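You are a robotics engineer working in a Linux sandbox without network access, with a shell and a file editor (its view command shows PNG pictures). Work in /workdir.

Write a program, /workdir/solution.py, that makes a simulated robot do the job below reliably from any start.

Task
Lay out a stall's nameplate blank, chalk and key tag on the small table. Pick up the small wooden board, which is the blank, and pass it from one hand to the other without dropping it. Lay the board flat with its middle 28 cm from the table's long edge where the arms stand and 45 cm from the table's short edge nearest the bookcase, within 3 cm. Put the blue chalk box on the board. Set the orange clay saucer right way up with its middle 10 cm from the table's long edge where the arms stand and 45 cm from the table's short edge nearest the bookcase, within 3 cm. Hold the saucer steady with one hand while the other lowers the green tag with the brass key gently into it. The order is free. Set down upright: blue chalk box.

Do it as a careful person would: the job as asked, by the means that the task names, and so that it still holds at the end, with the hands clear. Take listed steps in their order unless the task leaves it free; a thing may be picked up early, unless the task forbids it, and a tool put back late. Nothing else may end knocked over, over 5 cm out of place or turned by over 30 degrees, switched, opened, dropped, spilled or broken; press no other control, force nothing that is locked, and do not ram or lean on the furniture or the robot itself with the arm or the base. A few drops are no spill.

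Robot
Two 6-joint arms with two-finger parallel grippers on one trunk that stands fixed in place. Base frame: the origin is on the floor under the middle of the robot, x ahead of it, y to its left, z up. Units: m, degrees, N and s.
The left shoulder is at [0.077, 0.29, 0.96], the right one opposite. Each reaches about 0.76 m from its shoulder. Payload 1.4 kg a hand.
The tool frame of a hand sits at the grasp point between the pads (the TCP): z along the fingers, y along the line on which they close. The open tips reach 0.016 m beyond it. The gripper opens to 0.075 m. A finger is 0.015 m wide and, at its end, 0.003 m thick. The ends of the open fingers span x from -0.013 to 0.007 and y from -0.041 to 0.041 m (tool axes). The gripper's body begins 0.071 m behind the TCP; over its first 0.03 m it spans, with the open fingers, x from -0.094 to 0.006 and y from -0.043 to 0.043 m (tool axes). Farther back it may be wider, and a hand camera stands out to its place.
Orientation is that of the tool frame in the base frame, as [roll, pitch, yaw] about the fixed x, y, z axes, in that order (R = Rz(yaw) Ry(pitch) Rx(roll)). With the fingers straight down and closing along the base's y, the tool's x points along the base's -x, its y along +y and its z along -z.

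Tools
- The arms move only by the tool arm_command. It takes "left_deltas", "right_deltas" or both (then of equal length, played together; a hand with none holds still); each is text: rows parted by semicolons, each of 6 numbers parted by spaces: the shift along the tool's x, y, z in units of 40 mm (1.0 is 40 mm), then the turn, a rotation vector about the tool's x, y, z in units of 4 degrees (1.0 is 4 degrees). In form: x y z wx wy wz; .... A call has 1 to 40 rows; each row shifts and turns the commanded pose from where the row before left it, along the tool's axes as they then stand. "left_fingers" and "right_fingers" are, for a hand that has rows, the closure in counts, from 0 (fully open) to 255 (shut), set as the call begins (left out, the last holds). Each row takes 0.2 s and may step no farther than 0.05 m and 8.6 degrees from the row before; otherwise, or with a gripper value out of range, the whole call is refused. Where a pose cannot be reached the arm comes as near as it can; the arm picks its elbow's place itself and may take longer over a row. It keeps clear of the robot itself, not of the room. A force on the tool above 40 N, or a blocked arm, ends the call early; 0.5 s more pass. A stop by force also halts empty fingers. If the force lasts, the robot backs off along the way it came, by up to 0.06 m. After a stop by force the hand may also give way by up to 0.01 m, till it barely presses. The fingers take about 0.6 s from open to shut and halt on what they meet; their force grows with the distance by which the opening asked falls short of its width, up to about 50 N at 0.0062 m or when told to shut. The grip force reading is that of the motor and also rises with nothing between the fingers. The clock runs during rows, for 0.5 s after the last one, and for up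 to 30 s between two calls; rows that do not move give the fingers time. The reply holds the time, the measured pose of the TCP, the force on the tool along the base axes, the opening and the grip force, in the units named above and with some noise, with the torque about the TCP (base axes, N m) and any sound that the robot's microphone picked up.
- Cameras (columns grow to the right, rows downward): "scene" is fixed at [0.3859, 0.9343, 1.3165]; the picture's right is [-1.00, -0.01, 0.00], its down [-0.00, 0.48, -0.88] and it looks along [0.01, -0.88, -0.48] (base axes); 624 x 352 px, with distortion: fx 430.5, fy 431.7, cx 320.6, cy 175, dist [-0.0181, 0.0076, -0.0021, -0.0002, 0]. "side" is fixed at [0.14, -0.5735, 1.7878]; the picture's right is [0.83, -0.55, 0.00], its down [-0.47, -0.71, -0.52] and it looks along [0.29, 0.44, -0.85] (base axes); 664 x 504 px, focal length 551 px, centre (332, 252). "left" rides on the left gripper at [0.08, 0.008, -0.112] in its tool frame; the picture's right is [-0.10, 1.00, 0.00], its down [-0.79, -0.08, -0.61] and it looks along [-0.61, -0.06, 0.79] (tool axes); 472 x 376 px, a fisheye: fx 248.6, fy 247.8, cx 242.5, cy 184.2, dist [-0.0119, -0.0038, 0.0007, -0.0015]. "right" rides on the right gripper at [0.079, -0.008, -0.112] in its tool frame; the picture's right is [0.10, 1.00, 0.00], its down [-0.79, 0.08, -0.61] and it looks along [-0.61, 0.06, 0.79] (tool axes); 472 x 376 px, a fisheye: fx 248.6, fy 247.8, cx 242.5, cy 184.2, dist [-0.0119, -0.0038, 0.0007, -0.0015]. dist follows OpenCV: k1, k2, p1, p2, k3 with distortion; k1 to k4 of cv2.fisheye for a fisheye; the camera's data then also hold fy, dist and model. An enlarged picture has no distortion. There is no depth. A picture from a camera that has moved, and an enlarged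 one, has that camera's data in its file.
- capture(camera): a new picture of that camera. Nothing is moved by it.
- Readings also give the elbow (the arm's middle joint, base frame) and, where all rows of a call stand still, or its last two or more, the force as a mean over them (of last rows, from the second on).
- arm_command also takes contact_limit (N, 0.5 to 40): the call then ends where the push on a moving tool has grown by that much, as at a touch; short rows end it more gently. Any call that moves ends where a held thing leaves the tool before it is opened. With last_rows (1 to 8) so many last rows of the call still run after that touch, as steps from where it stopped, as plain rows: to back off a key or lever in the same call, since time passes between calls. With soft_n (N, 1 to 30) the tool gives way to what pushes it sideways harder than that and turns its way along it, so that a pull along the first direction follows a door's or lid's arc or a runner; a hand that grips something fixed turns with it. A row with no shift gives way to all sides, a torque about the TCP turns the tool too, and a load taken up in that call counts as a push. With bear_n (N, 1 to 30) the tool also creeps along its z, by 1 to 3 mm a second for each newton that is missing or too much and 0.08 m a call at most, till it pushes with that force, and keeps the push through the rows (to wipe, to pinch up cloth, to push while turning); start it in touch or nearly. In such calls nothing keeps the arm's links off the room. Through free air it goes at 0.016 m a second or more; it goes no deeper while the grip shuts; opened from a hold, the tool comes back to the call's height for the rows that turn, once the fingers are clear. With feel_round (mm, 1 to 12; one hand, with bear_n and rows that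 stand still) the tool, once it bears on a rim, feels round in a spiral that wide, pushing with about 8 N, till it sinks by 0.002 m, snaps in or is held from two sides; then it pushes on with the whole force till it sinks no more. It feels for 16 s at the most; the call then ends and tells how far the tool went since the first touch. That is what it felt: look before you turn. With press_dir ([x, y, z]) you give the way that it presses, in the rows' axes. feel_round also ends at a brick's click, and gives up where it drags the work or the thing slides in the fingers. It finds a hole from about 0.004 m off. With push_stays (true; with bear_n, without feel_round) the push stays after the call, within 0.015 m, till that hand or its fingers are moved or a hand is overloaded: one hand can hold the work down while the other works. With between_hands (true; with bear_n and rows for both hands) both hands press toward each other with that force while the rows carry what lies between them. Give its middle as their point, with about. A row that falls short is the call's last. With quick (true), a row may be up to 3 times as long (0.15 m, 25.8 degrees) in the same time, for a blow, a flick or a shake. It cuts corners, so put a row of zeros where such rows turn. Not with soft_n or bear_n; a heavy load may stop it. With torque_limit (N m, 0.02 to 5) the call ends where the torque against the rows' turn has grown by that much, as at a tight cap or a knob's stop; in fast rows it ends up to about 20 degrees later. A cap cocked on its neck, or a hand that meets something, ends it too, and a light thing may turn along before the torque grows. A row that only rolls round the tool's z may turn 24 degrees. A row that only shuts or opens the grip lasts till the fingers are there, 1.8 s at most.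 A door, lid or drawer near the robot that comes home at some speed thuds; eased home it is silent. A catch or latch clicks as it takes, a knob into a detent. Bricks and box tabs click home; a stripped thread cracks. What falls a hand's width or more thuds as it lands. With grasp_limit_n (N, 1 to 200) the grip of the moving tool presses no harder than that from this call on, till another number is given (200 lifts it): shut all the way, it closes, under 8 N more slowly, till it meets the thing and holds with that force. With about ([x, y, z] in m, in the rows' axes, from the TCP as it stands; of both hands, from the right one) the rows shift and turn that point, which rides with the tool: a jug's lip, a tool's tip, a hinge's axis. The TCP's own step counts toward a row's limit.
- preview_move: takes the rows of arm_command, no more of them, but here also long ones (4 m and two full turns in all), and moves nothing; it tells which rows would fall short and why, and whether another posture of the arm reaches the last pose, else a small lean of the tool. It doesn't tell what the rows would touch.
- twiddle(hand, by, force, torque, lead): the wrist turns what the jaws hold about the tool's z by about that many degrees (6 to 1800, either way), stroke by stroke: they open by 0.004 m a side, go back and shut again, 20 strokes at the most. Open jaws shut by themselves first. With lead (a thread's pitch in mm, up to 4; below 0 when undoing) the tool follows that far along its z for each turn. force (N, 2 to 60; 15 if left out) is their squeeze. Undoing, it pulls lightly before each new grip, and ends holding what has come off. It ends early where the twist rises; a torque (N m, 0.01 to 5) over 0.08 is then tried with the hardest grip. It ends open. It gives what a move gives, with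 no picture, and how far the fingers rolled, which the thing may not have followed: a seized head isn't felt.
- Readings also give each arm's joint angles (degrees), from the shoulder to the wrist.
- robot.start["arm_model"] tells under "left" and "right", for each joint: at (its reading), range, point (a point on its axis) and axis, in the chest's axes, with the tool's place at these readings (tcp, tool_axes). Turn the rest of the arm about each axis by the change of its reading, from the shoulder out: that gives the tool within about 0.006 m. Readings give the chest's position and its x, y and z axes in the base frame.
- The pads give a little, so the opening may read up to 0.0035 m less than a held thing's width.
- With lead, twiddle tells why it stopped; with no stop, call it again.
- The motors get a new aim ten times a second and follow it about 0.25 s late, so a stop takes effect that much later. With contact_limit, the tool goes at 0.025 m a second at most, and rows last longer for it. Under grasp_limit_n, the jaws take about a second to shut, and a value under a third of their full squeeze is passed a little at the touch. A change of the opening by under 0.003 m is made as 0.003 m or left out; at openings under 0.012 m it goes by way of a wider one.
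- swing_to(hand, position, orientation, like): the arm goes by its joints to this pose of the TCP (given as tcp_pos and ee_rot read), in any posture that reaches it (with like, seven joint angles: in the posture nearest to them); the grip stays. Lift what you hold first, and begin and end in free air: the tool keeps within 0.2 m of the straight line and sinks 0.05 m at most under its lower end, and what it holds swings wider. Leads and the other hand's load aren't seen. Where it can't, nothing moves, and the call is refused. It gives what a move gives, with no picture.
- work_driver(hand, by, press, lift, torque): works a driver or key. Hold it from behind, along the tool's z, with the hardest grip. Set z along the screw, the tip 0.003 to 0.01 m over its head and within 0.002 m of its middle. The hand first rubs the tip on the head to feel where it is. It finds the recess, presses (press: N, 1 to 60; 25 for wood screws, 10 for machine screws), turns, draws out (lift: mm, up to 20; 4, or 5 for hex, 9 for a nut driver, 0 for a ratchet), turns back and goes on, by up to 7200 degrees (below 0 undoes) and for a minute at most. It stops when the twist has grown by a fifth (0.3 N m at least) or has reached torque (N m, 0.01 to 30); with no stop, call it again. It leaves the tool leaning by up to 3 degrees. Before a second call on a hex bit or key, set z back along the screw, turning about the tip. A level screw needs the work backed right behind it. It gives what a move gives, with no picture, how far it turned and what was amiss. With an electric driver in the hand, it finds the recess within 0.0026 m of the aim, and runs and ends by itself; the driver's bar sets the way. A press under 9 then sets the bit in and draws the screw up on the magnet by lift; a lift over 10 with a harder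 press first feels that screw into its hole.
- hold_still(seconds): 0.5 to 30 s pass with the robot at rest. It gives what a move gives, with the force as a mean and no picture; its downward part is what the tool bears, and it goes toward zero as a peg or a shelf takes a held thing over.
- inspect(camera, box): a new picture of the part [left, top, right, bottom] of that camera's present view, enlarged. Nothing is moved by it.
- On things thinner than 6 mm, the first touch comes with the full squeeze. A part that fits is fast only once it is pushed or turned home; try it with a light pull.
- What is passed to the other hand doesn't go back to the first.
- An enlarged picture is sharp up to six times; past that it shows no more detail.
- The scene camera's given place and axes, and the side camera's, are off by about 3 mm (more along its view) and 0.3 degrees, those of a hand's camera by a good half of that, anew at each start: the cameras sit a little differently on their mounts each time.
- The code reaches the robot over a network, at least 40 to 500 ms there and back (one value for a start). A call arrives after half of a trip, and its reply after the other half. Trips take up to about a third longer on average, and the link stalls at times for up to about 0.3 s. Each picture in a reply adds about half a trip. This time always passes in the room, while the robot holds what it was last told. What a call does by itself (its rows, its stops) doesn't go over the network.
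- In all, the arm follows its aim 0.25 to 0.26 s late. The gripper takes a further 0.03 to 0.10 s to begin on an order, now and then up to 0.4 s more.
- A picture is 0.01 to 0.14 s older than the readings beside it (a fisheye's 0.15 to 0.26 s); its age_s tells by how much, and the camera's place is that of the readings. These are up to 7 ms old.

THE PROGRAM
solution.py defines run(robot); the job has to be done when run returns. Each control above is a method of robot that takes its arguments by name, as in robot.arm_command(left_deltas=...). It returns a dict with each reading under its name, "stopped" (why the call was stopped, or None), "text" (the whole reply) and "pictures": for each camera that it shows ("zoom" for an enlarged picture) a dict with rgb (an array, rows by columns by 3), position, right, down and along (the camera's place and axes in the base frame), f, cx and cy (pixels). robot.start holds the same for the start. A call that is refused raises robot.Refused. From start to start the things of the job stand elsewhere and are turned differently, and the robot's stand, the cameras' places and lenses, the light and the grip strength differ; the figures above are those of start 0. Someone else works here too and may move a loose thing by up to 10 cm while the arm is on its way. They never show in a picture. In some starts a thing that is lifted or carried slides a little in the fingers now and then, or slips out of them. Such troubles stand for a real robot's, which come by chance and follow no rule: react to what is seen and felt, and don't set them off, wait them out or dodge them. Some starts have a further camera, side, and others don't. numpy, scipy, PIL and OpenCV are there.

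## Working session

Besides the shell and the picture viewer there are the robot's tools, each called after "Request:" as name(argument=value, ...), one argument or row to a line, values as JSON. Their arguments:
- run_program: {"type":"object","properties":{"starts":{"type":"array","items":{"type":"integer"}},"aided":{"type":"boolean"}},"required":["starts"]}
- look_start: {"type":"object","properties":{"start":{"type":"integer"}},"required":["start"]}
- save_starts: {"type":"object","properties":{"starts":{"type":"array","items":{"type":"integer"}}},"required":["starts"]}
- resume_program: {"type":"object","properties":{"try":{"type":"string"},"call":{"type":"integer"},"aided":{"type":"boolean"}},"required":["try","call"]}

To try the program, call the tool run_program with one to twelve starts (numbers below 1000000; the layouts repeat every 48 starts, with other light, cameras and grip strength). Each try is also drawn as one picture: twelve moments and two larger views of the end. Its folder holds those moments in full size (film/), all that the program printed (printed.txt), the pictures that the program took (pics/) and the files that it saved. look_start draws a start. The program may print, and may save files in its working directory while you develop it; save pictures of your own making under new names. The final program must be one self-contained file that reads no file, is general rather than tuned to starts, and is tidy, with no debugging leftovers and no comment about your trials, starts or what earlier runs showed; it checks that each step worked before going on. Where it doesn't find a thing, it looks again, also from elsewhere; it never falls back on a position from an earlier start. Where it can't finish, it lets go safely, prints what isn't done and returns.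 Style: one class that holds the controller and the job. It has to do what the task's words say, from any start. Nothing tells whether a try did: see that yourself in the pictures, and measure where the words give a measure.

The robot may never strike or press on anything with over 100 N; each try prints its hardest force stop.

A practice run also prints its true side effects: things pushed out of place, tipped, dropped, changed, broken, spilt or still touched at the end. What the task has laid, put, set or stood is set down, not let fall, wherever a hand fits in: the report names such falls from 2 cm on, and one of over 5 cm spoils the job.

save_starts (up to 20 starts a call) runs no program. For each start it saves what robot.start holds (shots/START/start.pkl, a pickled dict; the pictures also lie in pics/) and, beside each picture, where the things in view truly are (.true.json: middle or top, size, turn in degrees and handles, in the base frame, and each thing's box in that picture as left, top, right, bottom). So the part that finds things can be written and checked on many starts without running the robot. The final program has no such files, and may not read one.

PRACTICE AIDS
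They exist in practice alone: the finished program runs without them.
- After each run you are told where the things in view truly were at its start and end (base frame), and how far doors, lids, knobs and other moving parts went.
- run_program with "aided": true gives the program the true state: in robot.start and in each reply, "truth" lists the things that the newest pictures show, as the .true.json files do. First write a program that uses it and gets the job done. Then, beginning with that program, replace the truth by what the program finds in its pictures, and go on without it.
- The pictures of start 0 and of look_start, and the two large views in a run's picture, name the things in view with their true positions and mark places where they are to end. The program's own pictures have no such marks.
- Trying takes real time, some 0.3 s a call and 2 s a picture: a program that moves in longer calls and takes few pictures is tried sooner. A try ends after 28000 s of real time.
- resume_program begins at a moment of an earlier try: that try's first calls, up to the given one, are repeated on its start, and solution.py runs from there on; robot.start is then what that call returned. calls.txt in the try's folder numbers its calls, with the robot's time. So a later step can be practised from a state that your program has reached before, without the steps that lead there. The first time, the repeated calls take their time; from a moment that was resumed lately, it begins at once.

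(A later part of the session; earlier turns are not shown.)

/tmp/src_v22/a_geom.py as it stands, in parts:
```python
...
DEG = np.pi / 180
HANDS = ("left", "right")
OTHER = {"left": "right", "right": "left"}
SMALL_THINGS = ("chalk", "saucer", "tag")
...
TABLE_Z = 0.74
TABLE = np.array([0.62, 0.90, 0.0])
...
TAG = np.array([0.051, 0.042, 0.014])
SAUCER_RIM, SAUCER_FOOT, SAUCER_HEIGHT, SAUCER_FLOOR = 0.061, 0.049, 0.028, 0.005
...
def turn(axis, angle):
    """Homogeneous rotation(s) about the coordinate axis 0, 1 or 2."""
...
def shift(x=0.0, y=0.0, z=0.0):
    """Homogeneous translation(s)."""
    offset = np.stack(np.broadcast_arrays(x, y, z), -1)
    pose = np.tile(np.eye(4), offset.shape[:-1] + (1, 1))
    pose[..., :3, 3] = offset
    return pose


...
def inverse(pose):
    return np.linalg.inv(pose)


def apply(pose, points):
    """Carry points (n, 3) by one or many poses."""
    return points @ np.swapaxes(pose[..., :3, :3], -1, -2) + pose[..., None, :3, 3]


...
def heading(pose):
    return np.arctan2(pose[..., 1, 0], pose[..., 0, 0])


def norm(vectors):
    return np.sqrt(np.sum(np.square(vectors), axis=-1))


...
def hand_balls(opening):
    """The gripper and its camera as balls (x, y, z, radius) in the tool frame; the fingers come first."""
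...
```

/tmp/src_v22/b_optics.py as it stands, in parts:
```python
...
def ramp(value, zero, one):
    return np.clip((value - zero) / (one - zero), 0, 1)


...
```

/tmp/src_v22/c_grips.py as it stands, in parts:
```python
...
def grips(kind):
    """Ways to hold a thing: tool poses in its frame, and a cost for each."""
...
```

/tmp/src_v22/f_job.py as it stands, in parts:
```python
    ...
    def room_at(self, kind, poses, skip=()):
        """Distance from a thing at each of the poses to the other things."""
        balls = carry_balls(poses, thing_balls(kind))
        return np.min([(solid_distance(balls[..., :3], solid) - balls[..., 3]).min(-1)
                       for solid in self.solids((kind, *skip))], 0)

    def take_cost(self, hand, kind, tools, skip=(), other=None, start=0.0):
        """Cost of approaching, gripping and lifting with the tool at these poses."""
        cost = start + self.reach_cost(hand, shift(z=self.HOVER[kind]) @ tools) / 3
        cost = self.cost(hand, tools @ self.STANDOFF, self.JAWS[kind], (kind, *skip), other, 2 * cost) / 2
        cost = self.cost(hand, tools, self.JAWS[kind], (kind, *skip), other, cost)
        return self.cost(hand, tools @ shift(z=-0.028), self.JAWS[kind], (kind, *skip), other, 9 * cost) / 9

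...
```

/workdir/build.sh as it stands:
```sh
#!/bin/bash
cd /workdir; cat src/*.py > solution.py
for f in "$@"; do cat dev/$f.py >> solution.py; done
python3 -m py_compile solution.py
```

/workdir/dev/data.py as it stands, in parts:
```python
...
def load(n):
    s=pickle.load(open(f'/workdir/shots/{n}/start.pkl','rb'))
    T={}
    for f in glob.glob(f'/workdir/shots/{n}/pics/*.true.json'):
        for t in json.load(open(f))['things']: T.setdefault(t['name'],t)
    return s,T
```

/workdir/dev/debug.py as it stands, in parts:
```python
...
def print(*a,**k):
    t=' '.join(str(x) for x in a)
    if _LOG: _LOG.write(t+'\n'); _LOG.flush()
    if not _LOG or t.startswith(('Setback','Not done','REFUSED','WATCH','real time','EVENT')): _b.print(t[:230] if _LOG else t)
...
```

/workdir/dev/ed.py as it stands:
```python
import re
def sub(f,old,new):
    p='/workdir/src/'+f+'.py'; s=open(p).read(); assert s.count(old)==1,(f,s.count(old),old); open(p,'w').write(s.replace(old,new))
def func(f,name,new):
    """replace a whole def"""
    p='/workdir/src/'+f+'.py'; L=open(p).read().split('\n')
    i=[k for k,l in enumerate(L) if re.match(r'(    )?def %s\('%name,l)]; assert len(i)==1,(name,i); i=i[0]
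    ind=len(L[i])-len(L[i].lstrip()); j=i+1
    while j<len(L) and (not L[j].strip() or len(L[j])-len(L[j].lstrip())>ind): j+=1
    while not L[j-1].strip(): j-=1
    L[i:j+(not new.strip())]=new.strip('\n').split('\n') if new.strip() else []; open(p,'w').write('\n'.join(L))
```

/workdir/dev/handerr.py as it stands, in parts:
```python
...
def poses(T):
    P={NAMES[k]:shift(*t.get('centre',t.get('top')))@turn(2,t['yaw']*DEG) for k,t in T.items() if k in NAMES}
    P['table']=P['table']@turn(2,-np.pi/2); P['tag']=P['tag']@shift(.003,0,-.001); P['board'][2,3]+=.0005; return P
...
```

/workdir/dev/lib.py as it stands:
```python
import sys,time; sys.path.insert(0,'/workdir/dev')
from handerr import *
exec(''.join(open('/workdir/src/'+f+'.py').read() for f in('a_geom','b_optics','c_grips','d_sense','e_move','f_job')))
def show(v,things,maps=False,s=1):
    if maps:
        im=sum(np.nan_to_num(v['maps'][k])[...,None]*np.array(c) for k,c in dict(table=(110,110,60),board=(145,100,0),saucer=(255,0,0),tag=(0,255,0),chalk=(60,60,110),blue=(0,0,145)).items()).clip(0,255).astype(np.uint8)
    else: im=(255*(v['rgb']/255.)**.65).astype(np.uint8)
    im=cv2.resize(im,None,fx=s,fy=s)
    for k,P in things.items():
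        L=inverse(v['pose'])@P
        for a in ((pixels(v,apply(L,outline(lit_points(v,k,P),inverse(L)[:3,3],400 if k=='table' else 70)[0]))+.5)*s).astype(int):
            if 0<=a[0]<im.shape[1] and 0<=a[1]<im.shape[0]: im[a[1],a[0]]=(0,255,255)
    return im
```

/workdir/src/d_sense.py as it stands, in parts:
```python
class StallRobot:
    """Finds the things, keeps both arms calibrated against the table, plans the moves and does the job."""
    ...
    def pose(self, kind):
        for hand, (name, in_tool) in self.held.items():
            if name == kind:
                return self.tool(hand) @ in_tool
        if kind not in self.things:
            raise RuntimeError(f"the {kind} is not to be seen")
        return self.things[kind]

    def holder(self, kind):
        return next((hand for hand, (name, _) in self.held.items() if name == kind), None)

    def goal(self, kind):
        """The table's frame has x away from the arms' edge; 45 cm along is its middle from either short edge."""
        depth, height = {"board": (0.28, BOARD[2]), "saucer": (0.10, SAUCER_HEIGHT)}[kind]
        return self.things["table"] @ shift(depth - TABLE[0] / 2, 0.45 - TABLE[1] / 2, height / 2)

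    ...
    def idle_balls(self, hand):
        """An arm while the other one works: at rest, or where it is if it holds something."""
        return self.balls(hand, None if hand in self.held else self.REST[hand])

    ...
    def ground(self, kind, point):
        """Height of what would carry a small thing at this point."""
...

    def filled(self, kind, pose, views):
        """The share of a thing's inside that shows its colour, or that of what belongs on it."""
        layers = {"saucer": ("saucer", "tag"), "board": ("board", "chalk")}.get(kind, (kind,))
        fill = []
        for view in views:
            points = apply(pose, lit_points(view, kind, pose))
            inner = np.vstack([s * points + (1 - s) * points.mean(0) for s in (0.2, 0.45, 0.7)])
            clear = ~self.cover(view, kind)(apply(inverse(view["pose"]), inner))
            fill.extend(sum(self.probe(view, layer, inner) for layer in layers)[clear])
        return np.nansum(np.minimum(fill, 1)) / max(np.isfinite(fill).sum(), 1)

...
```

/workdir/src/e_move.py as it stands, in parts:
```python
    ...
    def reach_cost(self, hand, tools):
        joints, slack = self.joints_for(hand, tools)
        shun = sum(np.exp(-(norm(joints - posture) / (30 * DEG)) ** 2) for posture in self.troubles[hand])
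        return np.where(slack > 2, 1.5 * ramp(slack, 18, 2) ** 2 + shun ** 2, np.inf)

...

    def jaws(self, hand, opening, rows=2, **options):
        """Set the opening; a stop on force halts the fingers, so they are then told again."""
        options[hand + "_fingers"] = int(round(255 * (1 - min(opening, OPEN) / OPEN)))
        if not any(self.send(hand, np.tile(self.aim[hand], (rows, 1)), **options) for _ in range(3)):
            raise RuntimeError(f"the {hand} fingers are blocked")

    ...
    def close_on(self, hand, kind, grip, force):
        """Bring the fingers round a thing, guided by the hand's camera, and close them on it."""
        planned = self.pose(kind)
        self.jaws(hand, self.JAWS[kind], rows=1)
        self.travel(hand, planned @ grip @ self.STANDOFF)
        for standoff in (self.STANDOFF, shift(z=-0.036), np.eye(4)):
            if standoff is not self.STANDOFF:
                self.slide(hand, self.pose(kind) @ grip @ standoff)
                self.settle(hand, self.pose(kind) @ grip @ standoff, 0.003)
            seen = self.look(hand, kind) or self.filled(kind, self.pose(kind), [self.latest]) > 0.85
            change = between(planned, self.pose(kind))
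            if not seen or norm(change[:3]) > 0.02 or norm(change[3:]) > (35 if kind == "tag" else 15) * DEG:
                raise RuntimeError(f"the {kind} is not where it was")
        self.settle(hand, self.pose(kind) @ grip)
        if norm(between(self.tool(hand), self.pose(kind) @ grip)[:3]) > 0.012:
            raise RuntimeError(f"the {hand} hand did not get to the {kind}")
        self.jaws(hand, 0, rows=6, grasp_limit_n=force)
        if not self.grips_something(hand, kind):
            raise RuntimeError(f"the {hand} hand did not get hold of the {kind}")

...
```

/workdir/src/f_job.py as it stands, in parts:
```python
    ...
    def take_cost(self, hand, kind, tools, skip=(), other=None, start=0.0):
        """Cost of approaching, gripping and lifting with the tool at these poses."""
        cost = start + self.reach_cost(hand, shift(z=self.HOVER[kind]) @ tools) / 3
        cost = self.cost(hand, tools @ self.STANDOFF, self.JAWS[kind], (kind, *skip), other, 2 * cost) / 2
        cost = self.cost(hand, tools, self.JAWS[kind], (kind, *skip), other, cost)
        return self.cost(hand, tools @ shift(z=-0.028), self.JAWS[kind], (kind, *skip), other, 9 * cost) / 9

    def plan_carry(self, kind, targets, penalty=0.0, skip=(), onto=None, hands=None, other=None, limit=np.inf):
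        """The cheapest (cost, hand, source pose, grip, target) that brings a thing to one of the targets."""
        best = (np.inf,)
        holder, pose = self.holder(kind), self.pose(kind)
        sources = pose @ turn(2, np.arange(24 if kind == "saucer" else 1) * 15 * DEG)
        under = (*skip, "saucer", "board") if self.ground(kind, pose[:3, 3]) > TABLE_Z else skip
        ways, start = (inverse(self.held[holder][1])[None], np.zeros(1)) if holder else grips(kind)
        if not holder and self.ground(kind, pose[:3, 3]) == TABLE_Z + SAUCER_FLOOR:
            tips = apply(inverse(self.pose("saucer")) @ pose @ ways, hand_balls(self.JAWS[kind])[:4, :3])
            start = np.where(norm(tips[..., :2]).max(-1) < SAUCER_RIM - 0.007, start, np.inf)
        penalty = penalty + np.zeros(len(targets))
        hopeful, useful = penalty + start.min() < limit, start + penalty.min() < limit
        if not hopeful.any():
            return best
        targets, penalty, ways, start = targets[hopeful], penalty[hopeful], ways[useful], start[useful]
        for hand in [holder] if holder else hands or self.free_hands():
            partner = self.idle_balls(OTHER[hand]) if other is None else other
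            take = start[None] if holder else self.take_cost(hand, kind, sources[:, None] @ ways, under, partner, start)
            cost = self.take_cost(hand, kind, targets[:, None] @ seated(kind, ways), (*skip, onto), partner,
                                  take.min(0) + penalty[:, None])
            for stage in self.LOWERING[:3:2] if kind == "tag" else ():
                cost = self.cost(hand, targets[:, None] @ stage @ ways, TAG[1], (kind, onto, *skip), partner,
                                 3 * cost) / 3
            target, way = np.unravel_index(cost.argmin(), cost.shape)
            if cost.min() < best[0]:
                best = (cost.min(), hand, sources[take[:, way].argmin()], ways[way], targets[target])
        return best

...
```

```bash
cd /workdir/runs; sed -n '/place_tag/,$p' 024_start2107/log.txt | grep -v "look .* None" | cut -c1-170 | head -17; echo; grep -B9 -m1 "EVENT #100" 024_start2102/log.txt | cut -c1-150; python3 - <<'E'
import cv2,glob,re,numpy as np
d='024_start2107/'
n=re.findall(r'#(\d+) look (\w+) saucer[^\n]*\nSetback',open(d+'log.txt').read())
ims=[cv2.imread(d+'ov_%03d_%s.jpg'%(int(a),h)) for a,h in n[:3]]
cv2.imwrite('/workdir/dev/m.png',np.hstack(ims)); print(n)
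E
```

```text
[#29 47s] place_tag
   plan 24.66 left skip ((),) (1.5s)
[#29 47s] close_on left tag
   #32 look left tag True err [-2.2 -8.5 -1.7 -2.1 -2.  -1.9] w 68.1 [304 230 747] yaw 105 tilt 0 TRUE [0.305, 0.239, 0.748] yaw -71.0 tilt 0 
   #34 look left tag True err [-1.9 -8.6 -0.9 -1.9 -2.  -2. ] w 68.1 [304 229 747] yaw 106 tilt 0 TRUE [0.305, 0.239, 0.748] yaw -71.0 tilt 0 
   #36 look left tag True err [-1.9 -8.7 -0.3 -1.9 -1.9 -2.1] w 68.0 [305 229 747] yaw 109 tilt 0 TRUE [0.305, 0.239, 0.748] yaw -71.0 tilt 0 
   #39 shut left 0.0478 17.5 [-0.8, -0.1, 3.4] [-17.  29. 126.  27.   1.  12.]
   #41 look left tag True err [-2.1 -9.5 -2.3 -1.9 -2.1 -2.1] w 47.8 [307 228 840] yaw 108 tilt 0 TRUE [0.306, 0.239, 0.843] yaw -70.0 tilt 0 inhand [-0.7  0.3  0.7 -0.  
   plan inf  skip ((),) (0.1s)
[#41 72s] close_on right saucer
   #44 look right saucer True err [ 0.6 -9.  -4.2 -1.2  2.6  0.5] w 28.0 [310  -8 754] yaw -30 tilt 0 TRUE [0.312, -0.005, 0.754] yaw 139.0 tilt 0 
   #47 look right saucer True err [  1.9 -10.3  -4.7  -1.4   2.5   0.4] w 28.0 [309  -8 754] yaw -30 tilt 0 TRUE [0.312, -0.005, 0.754] yaw 139.0 tilt 0 
   #49 look right saucer False err [  2.5 -10.9  -5.1  -1.6   2.4   0.4] w 28.0 [309  -8 754] yaw -30 tilt 0 TRUE [0.312, -0.005, 0.754] yaw 139.0 tilt 0 
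Setback: the saucer is not where it was
[#49 86s] recover
[#51 90s] let_go right
   #58 survey 6s table [519 -10 740] yaw -0 tilt 0 e10; board [ 391 -162  840] yaw -0 tilt 0 e2; mug [ 391 -162  788] yaw -0 tilt 0 e16; saucer [311 -11 754] yaw -30 tilt

   plan 4.97 right skip ((),) (0.6s)
[#85 169s] close_on left saucer
   #88 look left saucer True err [-0.4  5.1 -2.6  0.6 -0.6 -1. ] w 29.5 [313  -3 754] yaw -15 tilt 0 TRUE [0.31, -0.005, 0.754] yaw 143.0 tilt 0 
   #90 look left saucer True err [-1.   5.2 -3.2  0.7 -0.6 -1. ] w 29.5 [313  -3 754] yaw -15 tilt 0 TRUE [0.31, -0.005, 0.754] yaw 143.0 tilt 0 
   #94 settle left over [2.2 1.4 1.9 0.3 0.  0.3] [-3.8, 4.8, 8.8]
   #95 look left saucer True err [-1.5  5.8 -3.5  0.9 -0.5 -0.9] w 29.5 [312  -4 754] yaw -15 tilt 0 TRUE [0.31, -0.005, 0.754] yaw 143.0 tilt 0 
   #98 settle left over [1.6 2.8 2.5 0.5 0.3 0.2] [-2.1, 3.8, 3.7]
   #99 shut left 0.0083 34.1 [0.1, 0.6, 3.2] [ -28.   61.   80.   53.  -47. -107.]
[#99 193s] set_down right saucer
EVENT #100 {'right hand out of reach, approached as far as the arm can': 'row 30 (row 30: the arm would meet the other arm; short by 0.013 m and 5.0 d
[('49', 'right'), ('91', 'right'), ('107', 'right'), ('123', 'right')]
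```

View /workdir/dev/m.png

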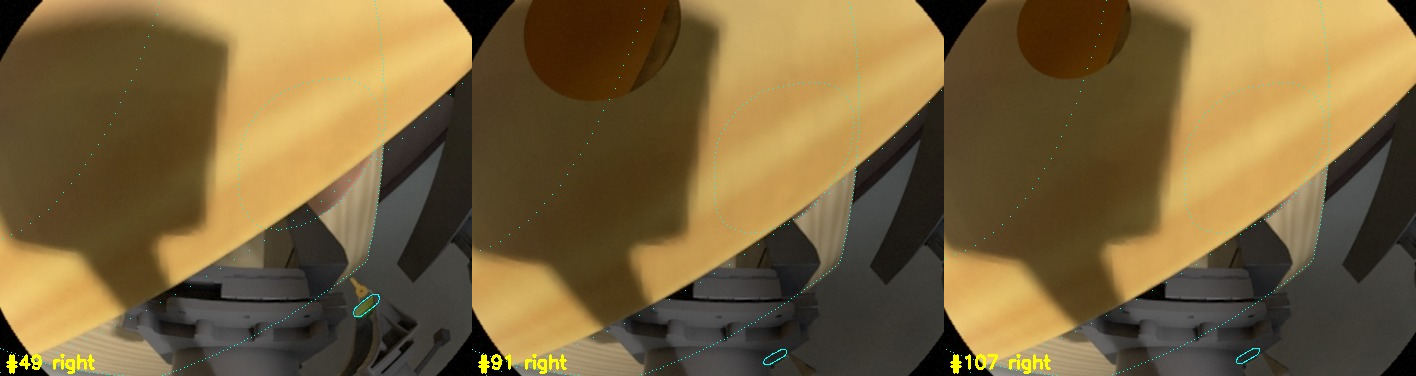

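```bash
cd /workdir/dev; export OMP_NUM_THREADS=1 OPENBLAS_NUM_THREADS=1; grep -n "JAWS\[kind\]" ../src/*.py | cut -c1-60; python3 - <<'E'
from ed import *
sub('f_job','''        if not holder and self.ground(kind, pose[:3, 3]) == TABLE_Z + SAUCER_FLOOR:
            tips = apply(inverse(self.pose("saucer")) @ pose @ ways, hand_balls(self.JAWS[kind])[:4, :3])
            start = np.where(norm(tips[..., :2]).max(-1) < SAUCER_RIM - 0.007, start, np.inf)
''','''        if self.in_saucer(kind):
            tips = apply(inverse(self.pose("saucer")) @ pose @ ways, hand_balls(self.opening(kind))[:4, :3])
            room = SAUCER_FOOT - norm(tips[..., :2]).max(-1)
            start = np.where(room > 0, start + 6 * ramp(room, 0.006, 0), np.inf)
''')
sub('f_job','''        cost = start + self.reach_cost(hand, shift(z=self.HOVER[kind]) @ tools) / 3
        cost = self.cost(hand, tools @ self.STANDOFF, self.JAWS[kind], (kind, *skip), other, 2 * cost) / 2
        cost = self.cost(hand, tools, self.JAWS[kind], (kind, *skip), other, cost)
        return self.cost(hand, tools @ shift(z=-0.028), self.JAWS[kind], (kind, *skip), other, 9 * cost) / 9
''','''        opening, skip = self.opening(kind), (kind, *skip)
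        cost = start + self.reach_cost(hand, shift(z=self.HOVER[kind]) @ tools) / 3
        cost = self.cost(hand, tools @ self.STANDOFF, opening, skip, other, 2 * cost) / 2
        cost = self.cost(hand, tools, opening, skip, other, cost)
        return self.cost(hand, tools @ shift(z=-0.028), opening, skip, other, 9 * cost) / 9
''')
sub('e_move','''        self.jaws(hand, self.JAWS[kind], rows=1)
''','''        self.jaws(hand, self.opening(kind), rows=1)
''')
sub('e_move','''    def jaws(self,''','''    def opening(self, kind):
        """How wide the fingers open to go round a thing."""
        return TAG[1] + 0.012 if self.in_saucer(kind) else self.JAWS[kind]

    def jaws(self,''')
sub('d_sense','''    def filled(self,''','''    def in_saucer(self, kind):
        return not self.holder(kind) and self.ground(kind, self.pose(kind)[:3, 3]) == TABLE_Z + SAUCER_FLOOR

    def filled(self,''')
E
cd ..; ./build.sh debug; cd dev; cat > t7.py <<'E'
from lib import *
# reach for things moved by 10 cm, with the board at its goal
bad={}; N=0
for n in eval(sys.argv[1]):
    S,T=load(n); P=poses(T)
    class R: start=S
    b=StallRobot(R); b.handle_ways=heading(P['table'])+np.r_[17:23,15,16,23]*15*DEG
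    for k in SMALL_THINGS:
        for a in range(0,360,45):
            b.things=dict(P); b.things['mug']=shift(z=-.053)@P['board']; b.things['board']=b.goal('board')@turn(2,np.pi/2)
            if k!='chalk': b.things['chalk']=shift(z=.0235)@b.things['board']
            if k=='tag': b.things['saucer']=b.goal('saucer')
            p=b.things[k]=shift(.1*np.cos(a*DEG),.1*np.sin(a*DEG))@P[k]
            if (np.abs((inverse(P['table'])@p)[:2,3])>TABLE[:2]/2-.04).any() or b.room_at(k,p[None])[0]<.01: continue
            N+=1; src=p@turn(2,np.arange(24 if k=='saucer' else 1)*15*DEG); W,c=grips(k)
            cost=min(b.take_cost(h,k,src[:,None]@W,SMALL_THINGS if k=='chalk' else ('tag',),b.idle_balls(OTHER[h]),c).min() for h in HANDS)
            if np.isinf(cost): print(n,k,a,p[:2,3].round(2),'room %.0f'%(1e3*b.room_at(k,p[None])[0]),end='; ',flush=True)
print('\nof',N)
E
(timeout 560 python3 t7.py "range(0,48,2)" > /tmp/r0.txt 2>&1 &); timeout 550 python3 t7.py "range(1,48,2)" > /tmp/r1.txt 2>&1; sleep 8; cat /tmp/r0.txt /tmp/r1.txt
```

```text
../src/e_move.py:205:        self.jaws(hand, self.JAWS[kind]
../src/f_job.py:12:        cost = self.cost(hand, tools @ se
../src/f_job.py:13:        cost = self.cost(hand, tools, sel
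../src/f_job.py:14:        return self.cost(hand, tools @ sh
../src/f_job.py:24:            tips = apply(inverse(self.pos

of 360
9 tag 180 [0.1 0.3] room 45; 9 tag 225 [0.2 0.3] room 45; 41 tag 0 [0.7 0.2] room 137; 41 tag 315 [0.7 0.1] room 77; 
of 369
```

```bash
cd /workdir; diff -r /tmp/src_v22 src | grep -c '^[<>]'; grep -n "def opening\|def in_saucer\|def lower" src/*.py; tail -3 solution.py | cut -c1-120; ls runs | tail -2; cd dev; export OMP_NUM_THREADS=1 OPENBLAS_NUM_THREADS=1; (timeout 500 python3 mock.py "[2,26,4,36,40]" q > /tmp/m0.txt 2>&1 &); timeout 500 python3 mock.py "[9,15,41,19,27,43]" q > /tmp/m1.txt 2>&1; sleep 25; cat /tmp/m0.txt /tmp/m1.txt | cut -c1-200
```

```text
43
src/d_sense.py:227:    def in_saucer(self, kind):
src/e_move.py:185:    def opening(self, kind):
src/e_move.py:244:    def lower(self, hand, tools):
    s=StallRobot(tap); s.work()
    for v in s.close_ups((s.things['table']@shift(-.13))[:3,3],.12): cv2.imwrite('end_%s.jpg'%v['camera'],(255*(v['rgb']
_NOSIDE=False
024_start2102
024_start2107
2 rss 166 calls 143 263s cpu 26 3.81l 2.30l 1.23r 0.25l 0.00l 0.83l 0.67l 
26 rss 166 calls 133 241s cpu 19 4.83l 3.40l 1.17r 0.09l 0.00l 9.07l 5.33l 
4 rss 166 calls 135 245s cpu 22 3.02l 2.40l 1.22r 0.09r 0.27l 7.60l 1.86l 
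36 rss 166 calls 131 243s cpu 14 5.01l 3.42l 2.40r 0.34l 0.00l 2.45l 0.59l 
40 rss 166 calls 137 255s cpu 15 1.57l 1.21l 0.41r 0.25r 4.24l 0.87l 0.71l 
9 rss 166 calls 140 261s cpu 17 4.21r 2.02r 0.89l 0.00l 0.01l 5.79l 2.90l 
15 rss 177 calls 142 255s cpu 15 4.08l 2.33l 0.95r 0.21l 0.00l 3.52l 1.61l 
41 rss 179 calls 137 253s cpu 14 1.37l 0.99l 0.14r 0.38r 0.68l 8.70l 0.57l 
19 rss 179 calls 133 255s cpu 11 5.03l 2.86l 1.40r 7.41r 7.26l 0.01l 1.20l 0.86l 
27 rss 179 calls 136 245s cpu 15 4.26l 2.69l 1.62r 0.71r 0.00l 5.98l 1.98l 
43 rss 179 calls 134 260s cpu 10 3.26l 1.94l 0.27r 8.34r 8.34r 0.00l 2.25l 1.90l 
```

Request:
run_program(
  starts=[2138,2121,2152,2116,2115,2153,2139,2127,2118,2119,2122,2123],
)

```text
start 2138: the program ran to its end; ended at 326 s after 195 calls; force stops 0; side effects: none; picture: runs/025_start2138/film.png
truly, at the start (base frame, m): small wooden board middle [0.391, -0.11, 0.84], turned -180.0 degrees; side table top top [0.52, 0.05, 0.74], turned 90.0 degrees; blue chalk box middle [0.304, 0.01, 0.758], turned -99.0 degrees; clay saucer middle [0.436, 0.31, 0.754], turned 4.0 degrees; green key fob middle [0.266, 0.16, 0.748], turned 168.0 degrees; brass key middle [0.321, 0.162, 0.742], turned to 1.1 degrees (shut -125.0, open 45.0); key ring middle [0.304, 0.152, 0.743], turned to 1.9 degrees (shut -100.0, open 100.0); mug middle [0.391, -0.128, 0.787], turned -90.0 degrees
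truly, at the end (base frame, m): small wooden board middle [0.487, 0.049, 0.745], turned 91.0 degrees; side table top top [0.52, 0.05, 0.74], turned 90.0 degrees; blue chalk box middle [0.489, 0.049, 0.769], turned -89.0 degrees; clay saucer middle [0.314, 0.047, 0.754], turned -53.0 degrees; green key fob middle [0.298, 0.047, 0.753], turned -122.0 degrees; mug middle [0.391, -0.128, 0.787], turned -90.0 degrees; key ring middle [0.318, 0.08, 0.75], turned to 9.2 degrees (shut -100.0, open 100.0); brass key middle [0.337, 0.072, 0.749], turned to -125.0 degrees (shut -125.0, open 45.0)
truly, parts that move: brass key turns from -125 (shut) to 45 (open) degrees: 1.1 at the start, -125 to 1.4 on the way, -125 at the end; key ring turns from -100 (shut) to 100 (open) degrees: 1.9 at the start, -100 to 14.8 on the way, 9.2 at the end
real time 649 cpu 48

start 2121: the program ran to its end; ended at 271 s after 163 calls; force stops 0; side effects: none; picture: runs/025_start2121/film.png
truly, at the start (base frame, m): small wooden board middle [0.629, 0.332, 0.84], turned -135.0 degrees; side table top top [0.438, 0.368, 0.74], turned 135.0 degrees; blue chalk box middle [0.421, 0.137, 0.758], turned -54.0 degrees; clay saucer middle [0.525, 0.519, 0.754], turned 151.0 degrees; green key fob middle [0.232, 0.341, 0.748], turned 54.0 degrees; key ring middle [0.209, 0.31, 0.743], turned to 1.9 degrees (shut -100.0, open 100.0); brass key middle [0.211, 0.29, 0.742], turned to 1.1 degrees (shut -125.0, open 45.0); mug middle [0.641, 0.319, 0.787], turned -45.0 degrees
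truly, at the end (base frame, m): small wooden board middle [0.416, 0.342, 0.745], turned -134.0 degrees; side table top top [0.438, 0.368, 0.74], turned 135.0 degrees; blue chalk box middle [0.416, 0.342, 0.769], turned 46.0 degrees; clay saucer middle [0.295, 0.214, 0.754], turned -43.0 degrees; green key fob middle [0.309, 0.223, 0.753], turned 88.0 degrees; key ring middle [0.308, 0.185, 0.748], turned to 2.0 degrees (shut -100.0, open 100.0); brass key middle [0.287, 0.183, 0.747], turned to -125.0 degrees (shut -125.0, open 45.0); mug middle [0.641, 0.319, 0.787], turned -45.0 degrees
truly, parts that move: key ring turns from -100 (shut) to 100 (open) degrees: 1.9 at the start, -100 to 2 on the way, 2 at the end; brass key turns from -125 (shut) to 45 (open) degrees: 1.1 at the start, -125 to 2.5 on the way, -125 at the end
real time 576 cpu 28

start 2152: the program ran to its end; ended at 283 s after 162 calls; force stops 0; side effects: none; picture: runs/025_start2152/film.png
truly, at the start (base frame, m): small wooden board middle [0.62, -0.21, 0.84], turned -180.0 degrees; side table top top [0.57, -0.05, 0.74], turned 90.0 degrees; blue chalk box middle [0.381, -0.293, 0.758], turned 124.0 degrees; clay saucer middle [0.724, -0.002, 0.754], turned -88.0 degrees; green key fob middle [0.441, 0.185, 0.748], turned -89.0 degrees; brass key middle [0.427, 0.239, 0.742], turned to 1.1 degrees (shut -125.0, open 45.0); key ring middle [0.441, 0.224, 0.743], turned to 1.9 degrees (shut -100.0, open 100.0)
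truly, at the end (base frame, m): small wooden board middle [0.539, -0.051, 0.745], turned 90.0 degrees; side table top top [0.57, -0.05, 0.74], turned 90.0 degrees; blue chalk box middle [0.54, -0.051, 0.769], turned -104.0 degrees; clay saucer middle [0.364, -0.048, 0.754], turned -179.0 degrees; green key fob middle [0.379, -0.044, 0.753], turned 65.0 degrees; key ring middle [0.363, -0.079, 0.748], turned to 2.0 degrees (shut -100.0, open 100.0); brass key middle [0.344, -0.073, 0.747], turned to -125.0 degrees (shut -125.0, open 45.0)
truly, parts that move: brass key turns from -125 (shut) to 45 (open) degrees: 1.1 at the start, -125 to 1.9 on the way, -125 at the end; key ring turns from -100 (shut) to 100 (open) degrees: 1.9 at the start, -100 to 2 on the way, 2 at the end
real time 564 cpu 32

start 2116: the program ran to its end; ended at 259 s after 153 calls; force stops 0; side effects: none; picture: runs/025_start2116/film.png
truly, at the start (base frame, m): small wooden board middle [0.613, -0.21, 0.84], turned -180.0 degrees; side table top top [0.52, -0.05, 0.74], turned 90.0 degrees; blue chalk box middle [0.434, -0.301, 0.758], turned -167.0 degrees; clay saucer middle [0.584, 0.16, 0.754], turned 96.0 degrees; green key fob middle [0.405, 0.053, 0.748], turned -179.0 degrees; brass key middle [0.458, 0.068, 0.742], turned to 1.1 degrees (shut -125.0, open 45.0)
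truly, at the end (base frame, m): small wooden board middle [0.487, -0.054, 0.745], turned 178.0 degrees; side table top top [0.52, -0.05, 0.74], turned 90.0 degrees; blue chalk box middle [0.49, -0.054, 0.769], turned 178.0 degrees; clay saucer middle [0.312, -0.058, 0.754], turned 64.0 degrees; green key fob middle [0.325, -0.049, 0.753], turned 89.0 degrees; brass key middle [0.304, -0.09, 0.747], turned to -125.0 degrees (shut -125.0, open 45.0); key ring middle [0.324, -0.087, 0.748], turned to 2.0 degrees (shut -100.0, open 100.0); mug middle [0.613, -0.228, 0.787], turned -90.0 degrees
truly, parts that move: brass key turns from -125 (shut) to 45 (open) degrees: 1.1 at the start, -125 to 2.4 on the way, -125 at the end; key ring turns from -100 (shut) to 100 (open) degrees: 1.9 at the start, -100 to 2.8 on the way, 2 at the end
real time 556 cpu 36

start 2115: the program ran to its end; ended at 255 s after 180 calls; force stops 0; side effects: none; picture: runs/025_start2115/film.png
truly, at the start (base frame, m): small wooden board middle [0.509, -0.21, 0.84], turned -180.0 degrees; side table top top [0.52, -0.05, 0.74], turned 90.0 degrees; blue chalk box middle [0.334, -0.313, 0.758], turned 10.0 degrees; clay saucer middle [0.543, 0.151, 0.754], turned 16.0 degrees; green key fob middle [0.413, 0.153, 0.748], turned 127.0 degrees; key ring middle [0.436, 0.122, 0.743], turned to 1.9 degrees (shut -100.0, open 100.0); brass key middle [0.456, 0.118, 0.742], turned to 1.1 degrees (shut -125.0, open 45.0); mug middle [0.509, -0.228, 0.787], turned -90.0 degrees
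truly, at the end (base frame, m): small wooden board middle [0.49, -0.053, 0.745], turned 90.0 degrees; side table top top [0.52, -0.05, 0.74], turned 90.0 degrees; blue chalk box middle [0.491, -0.051, 0.769], turned 135.0 degrees; clay saucer middle [0.308, -0.061, 0.754], turned -15.0 degrees; green key fob middle [0.321, -0.051, 0.753], turned 94.0 degrees; mug middle [0.509, -0.228, 0.787], turned -90.0 degrees; brass key middle [0.304, -0.093, 0.747], turned to -124.8 degrees (shut -125.0, open 45.0); key ring middle [0.324, -0.089, 0.748], turned to 2.0 degrees (shut -100.0, open 100.0)
truly, parts that move: key ring turns from -100 (shut) to 100 (open) degrees: 1.9 at the start, -100 to 2 on the way, 2 at the end; brass key turns from -125 (shut) to 45 (open) degrees: 1.1 at the start, -125 to 2 on the way, -124.8 at the end
Setback: the chalk is not where it was
EVENT stance roll 0 [ 270 -372  758] yaw 10 tilt 0 
real time 526 cpu 30

start 2153: the program ran to its end; ended at 227 s after 162 calls; force stops 0; side effects: none; picture: runs/025_start2153/film.png
truly, at the start (base frame, m): small wooden board middle [0.693, -0.16, 0.84], turned -180.0 degrees; side table top top [0.57, 0.0, 0.74], turned 90.0 degrees; blue chalk box middle [0.572, -0.249, 0.758], turned 38.0 degrees; clay saucer middle [0.74, 0.198, 0.754], turned -94.0 degrees; green key fob middle [0.624, 0.2, 0.748], turned 75.0 degrees
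truly, at the end (base frame, m): small wooden board middle [0.539, -0.001, 0.745], turned 91.0 degrees; blue chalk box middle [0.54, 0.002, 0.769], turned 77.0 degrees; clay saucer middle [0.362, -0.005, 0.754], turned 144.0 degrees; green key fob middle [0.351, -0.017, 0.753], turned -105.0 degrees
truly, parts that move: brass key turns from -125 (shut) to 45 (open) degrees: 1.1 at the start, -125 to 2.7 on the way, -125 at the end; key ring turns from -100 (shut) to 100 (open) degrees: 1.9 at the start, -100 to 2.5 on the way, 2 at the end
real time 490 cpu 27

start 2139: the program ran to its end; ended at 236 s after 165 calls; force stops 0; side effects: none; picture: runs/025_start2139/film.png
truly, at the start (base frame, m): small wooden board middle [0.54, -0.16, 0.84], turned -180.0 degrees; side table top top [0.57, 0.0, 0.74], turned 90.0 degrees; blue chalk box middle [0.349, -0.235, 0.758], turned -20.0 degrees; clay saucer middle [0.472, 0.249, 0.754], turned -94.0 degrees; green key fob middle [0.501, 0.103, 0.748], turned 175.0 degrees; brass key middle [0.556, 0.112, 0.742], turned to 1.1 degrees (shut -125.0, open 45.0); mug middle [0.54, -0.178, 0.787], turned -90.0 degrees
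truly, at the end (base frame, m): small wooden board middle [0.538, -0.005, 0.745], turned -179.0 degrees; side table top top [0.57, 0.0, 0.74], turned 90.0 degrees; blue chalk box middle [0.541, -0.003, 0.769], turned 16.0 degrees; clay saucer middle [0.353, -0.007, 0.754], turned -122.0 degrees; green key fob middle [0.367, 0.006, 0.753], turned 77.0 degrees; mug middle [0.54, -0.178, 0.787], turned -90.0 degrees; brass key middle [0.338, -0.03, 0.747], turned to -124.4 degrees (shut -125.0, open 45.0); key ring middle [0.358, -0.031, 0.748], turned to 2.0 degrees (shut -100.0, open 100.0)
truly, parts that move: brass key turns from -125 (shut) to 45 (open) degrees: 1.1 at the start, -124.4 to 1.5 on the way, -124.4 at the end; key ring turns from -100 (shut) to 100 (open) degrees: 1.9 at the start, -100 to 5.3 on the way, 2 at the end
real time 491 cpu 30

start 2127: the program ran to its end; ended at 407 s after 214 calls; force stops 0; side effects: none; picture: runs/025_start2127/film.png
truly, at the start (base frame, m): small wooden board middle [0.627, 0.33, 0.84], turned -135.0 degrees; side table top top [0.438, 0.368, 0.74], turned 135.0 degrees; blue chalk box middle [0.516, 0.255, 0.758], turned -125.0 degrees; clay saucer middle [0.51, 0.556, 0.754], turned 121.0 degrees; green key fob middle [0.306, 0.402, 0.748], turned 178.0 degrees; key ring middle [0.344, 0.401, 0.743], turned to 1.9 degrees (shut -100.0, open 100.0); brass key middle [0.36, 0.414, 0.742], turned to 1.1 degrees (shut -125.0, open 45.0); mug middle [0.64, 0.318, 0.787], turned -45.0 degrees
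truly, at the end (base frame, m): small wooden board middle [0.421, 0.349, 0.745], turned -134.0 degrees; side table top top [0.438, 0.368, 0.74], turned 135.0 degrees; blue chalk box middle [0.419, 0.348, 0.769], turned -134.0 degrees; clay saucer middle [0.293, 0.222, 0.754], turned -136.0 degrees; green key fob middle [0.306, 0.23, 0.753], turned 90.0 degrees; key ring middle [0.306, 0.192, 0.748], turned to 2.0 degrees (shut -100.0, open 100.0); brass key middle [0.286, 0.189, 0.747], turned to -125.0 degrees (shut -125.0, open 45.0); mug middle [0.64, 0.318, 0.787], turned -45.0 degrees
truly, parts that move: key ring turns from -100 (shut) to 100 (open) degrees: 1.9 at the start, -100 to 2.1 on the way, 2 at the end; brass key turns from -125 (shut) to 45 (open) degrees: 1.1 at the start, -125 to 19.2 on the way, -125 at the end
Setback: the tag is not where it was
real time 746 cpu 42

start 2118: the program ran to its end; ended at 241 s after 161 calls; force stops 0; side effects: none; picture: runs/025_start2118/film.png
truly, at the start (base frame, m): small wooden board middle [0.491, -0.16, 0.84], turned -180.0 degrees; side table top top [0.62, 0.0, 0.74], turned 90.0 degrees; blue chalk box middle [0.344, -0.049, 0.758], turned 67.0 degrees; clay saucer middle [0.509, 0.229, 0.754], turned 85.0 degrees; green key fob middle [0.389, 0.17, 0.748], turned 147.0 degrees; key ring middle [0.421, 0.149, 0.743], turned to 1.9 degrees (shut -100.0, open 100.0); brass key middle [0.441, 0.152, 0.742], turned to 1.1 degrees (shut -125.0, open 45.0); mug middle [0.491, -0.178, 0.787], turned -90.0 degrees
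truly, at the end (base frame, m): small wooden board middle [0.587, 0.0, 0.745], turned 90.0 degrees; side table top top [0.62, 0.0, 0.74], turned 90.0 degrees; blue chalk box middle [0.602, -0.007, 0.769], turned 103.0 degrees; clay saucer middle [0.408, 0.0, 0.754], turned 115.0 degrees; green key fob middle [0.424, 0.002, 0.753], turned 65.0 degrees; mug middle [0.491, -0.178, 0.787], turned -90.0 degrees
truly, parts that move: key ring turns from -100 (shut) to 100 (open) degrees: 1.9 at the start, -100 to 9.5 on the way, 2 at the end; brass key turns from -125 (shut) to 45 (open) degrees: 1.1 at the start, -125 to 1.7 on the way, -125 at the end
EVENT stance roll 0 [602  -8 769] yaw 103 tilt 0 
real time 524 cpu 28

start 2119: the program ran to its end; ended at 278 s after 177 calls; force stops 0; side effects: none; picture: runs/025_start2119/film.png
truly, at the start (base frame, m): small wooden board middle [0.592, -0.16, 0.84], turned -180.0 degrees; side table top top [0.52, 0.0, 0.74], turned 90.0 degrees; blue chalk box middle [0.375, -0.282, 0.758], turned 9.0 degrees; clay saucer middle [0.538, 0.159, 0.754], turned -101.0 degrees; green key fob middle [0.326, 0.176, 0.748], turned 165.0 degrees; key ring middle [0.363, 0.166, 0.743], turned to 1.9 degrees (shut -100.0, open 100.0); brass key middle [0.381, 0.175, 0.742], turned to 1.1 degrees (shut -125.0, open 45.0)
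truly, at the end (base frame, m): small wooden board middle [0.489, -0.001, 0.745], turned 180.0 degrees; side table top top [0.52, 0.0, 0.74], turned 90.0 degrees; blue chalk box middle [0.491, -0.001, 0.769], turned 14.0 degrees; clay saucer middle [0.316, -0.004, 0.754], turned 159.0 degrees; green key fob middle [0.329, 0.002, 0.753], turned 75.0 degrees; key ring middle [0.32, -0.035, 0.748], turned to 2.0 degrees (shut -100.0, open 100.0); brass key middle [0.3, -0.032, 0.747], turned to -125.0 degrees (shut -125.0, open 45.0)
truly, parts that move: key ring turns from -100 (shut) to 100 (open) degrees: 1.9 at the start, -100 to 2 on the way, 2 at the end; brass key turns from -125 (shut) to 45 (open) degrees: 1.1 at the start, -125 to 1.2 on the way, -125 at the end
Setback: the saucer is not where it was
real time 563 cpu 31

start 2122: the program ran to its end; ended at 296 s after 156 calls; force stops 0; side effects: none; picture: runs/025_start2122/film.png
truly, at the start (base frame, m): small wooden board middle [0.617, -0.21, 0.84], turned -180.0 degrees; side table top top [0.62, -0.05, 0.74], turned 90.0 degrees; blue chalk box middle [0.372, -0.299, 0.758], turned -65.0 degrees; clay saucer middle [0.645, 0.224, 0.754], turned -79.0 degrees; green key fob middle [0.414, 0.093, 0.748], turned 142.0 degrees; key ring middle [0.444, 0.069, 0.743], turned to 1.9 degrees (shut -100.0, open 100.0); brass key middle [0.464, 0.071, 0.742], turned to 1.1 degrees (shut -125.0, open 45.0)
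truly, at the end (base frame, m): small wooden board middle [0.59, -0.053, 0.745], turned 105.0 degrees; side table top top [0.62, -0.05, 0.74], turned 90.0 degrees; blue chalk box middle [0.596, -0.056, 0.769], turned -60.0 degrees; clay saucer middle [0.409, -0.048, 0.754], turned -108.0 degrees; green key fob middle [0.42, -0.033, 0.753], turned 94.0 degrees; brass key middle [0.403, -0.077, 0.747], turned to -119.7 degrees (shut -125.0, open 45.0); key ring middle [0.423, -0.072, 0.748], turned to 2.0 degrees (shut -100.0, open 100.0); mug middle [0.617, -0.228, 0.787], turned -90.0 degrees
truly, parts that move: key ring turns from -100 (shut) to 100 (open) degrees: 1.9 at the start, -100 to 3.3 on the way, 2 at the end; brass key turns from -125 (shut) to 45 (open) degrees: 1.1 at the start, -119.7 to 1.4 on the way, -119.7 at the end
real time 572 cpu 27

start 2123: the program ran to its end; ended at 237 s after 153 calls; force stops 0; side effects: none; picture: runs/025_start2123/film.png
truly, at the start (base frame, m): small wooden board middle [0.573, -0.21, 0.84], turned -180.0 degrees; side table top top [0.52, -0.05, 0.74], turned 90.0 degrees; blue chalk box middle [0.287, -0.137, 0.758], turned -14.0 degrees; clay saucer middle [0.721, 0.066, 0.754], turned 75.0 degrees; green key fob middle [0.296, 0.109, 0.748], turned 144.0 degrees; key ring middle [0.327, 0.086, 0.743], turned to 1.9 degrees (shut -100.0, open 100.0); brass key middle [0.347, 0.089, 0.742], turned to 1.1 degrees (shut -125.0, open 45.0)
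truly, at the end (base frame, m): small wooden board middle [0.491, -0.051, 0.745], turned 90.0 degrees; side table top top [0.52, -0.05, 0.74], turned 90.0 degrees; blue chalk box middle [0.492, -0.051, 0.769], turned -75.0 degrees; clay saucer middle [0.31, -0.055, 0.754], turned 15.0 degrees; green key fob middle [0.316, -0.036, 0.753], turned 129.0 degrees; brass key middle [0.326, -0.081, 0.747], turned to -125.0 degrees (shut -125.0, open 45.0); mug middle [0.573, -0.228, 0.787], turned -90.0 degrees; key ring middle [0.34, -0.066, 0.748], turned to 2.0 degrees (shut -100.0, open 100.0)
truly, parts that move: key ring turns from -100 (shut) to 100 (open) degrees: 1.9 at the start, -100 to 4.3 on the way, 2 at the end; brass key turns from -125 (shut) to 45 (open) degrees: 1.1 at the start, -125 to 1.6 on the way, -125 at the end
real time 519 cpu 26
```

```bash
cd /workdir && cp -r src /tmp/src_v23 && cat build.sh && ./build.sh && wc solution.py && awk 'length>120' solution.py | wc -l && grep -n "open(\|np.load\|imwrite\|imread\|pickle\|truth" solution.py; grep -n "print(" solution.py
```

```text
#!/bin/bash
cd /workdir; cat src/*.py > solution.py
for f in "$@"; do cat dev/$f.py >> solution.py; done
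python3 -m py_compile solution.py
 1651 11101 92075 solution.py
0
1594:            print("Setback:", setback)
1627:                print("Not done: nothing, since the table was not found")
1647:            print("Not done:", words)
```

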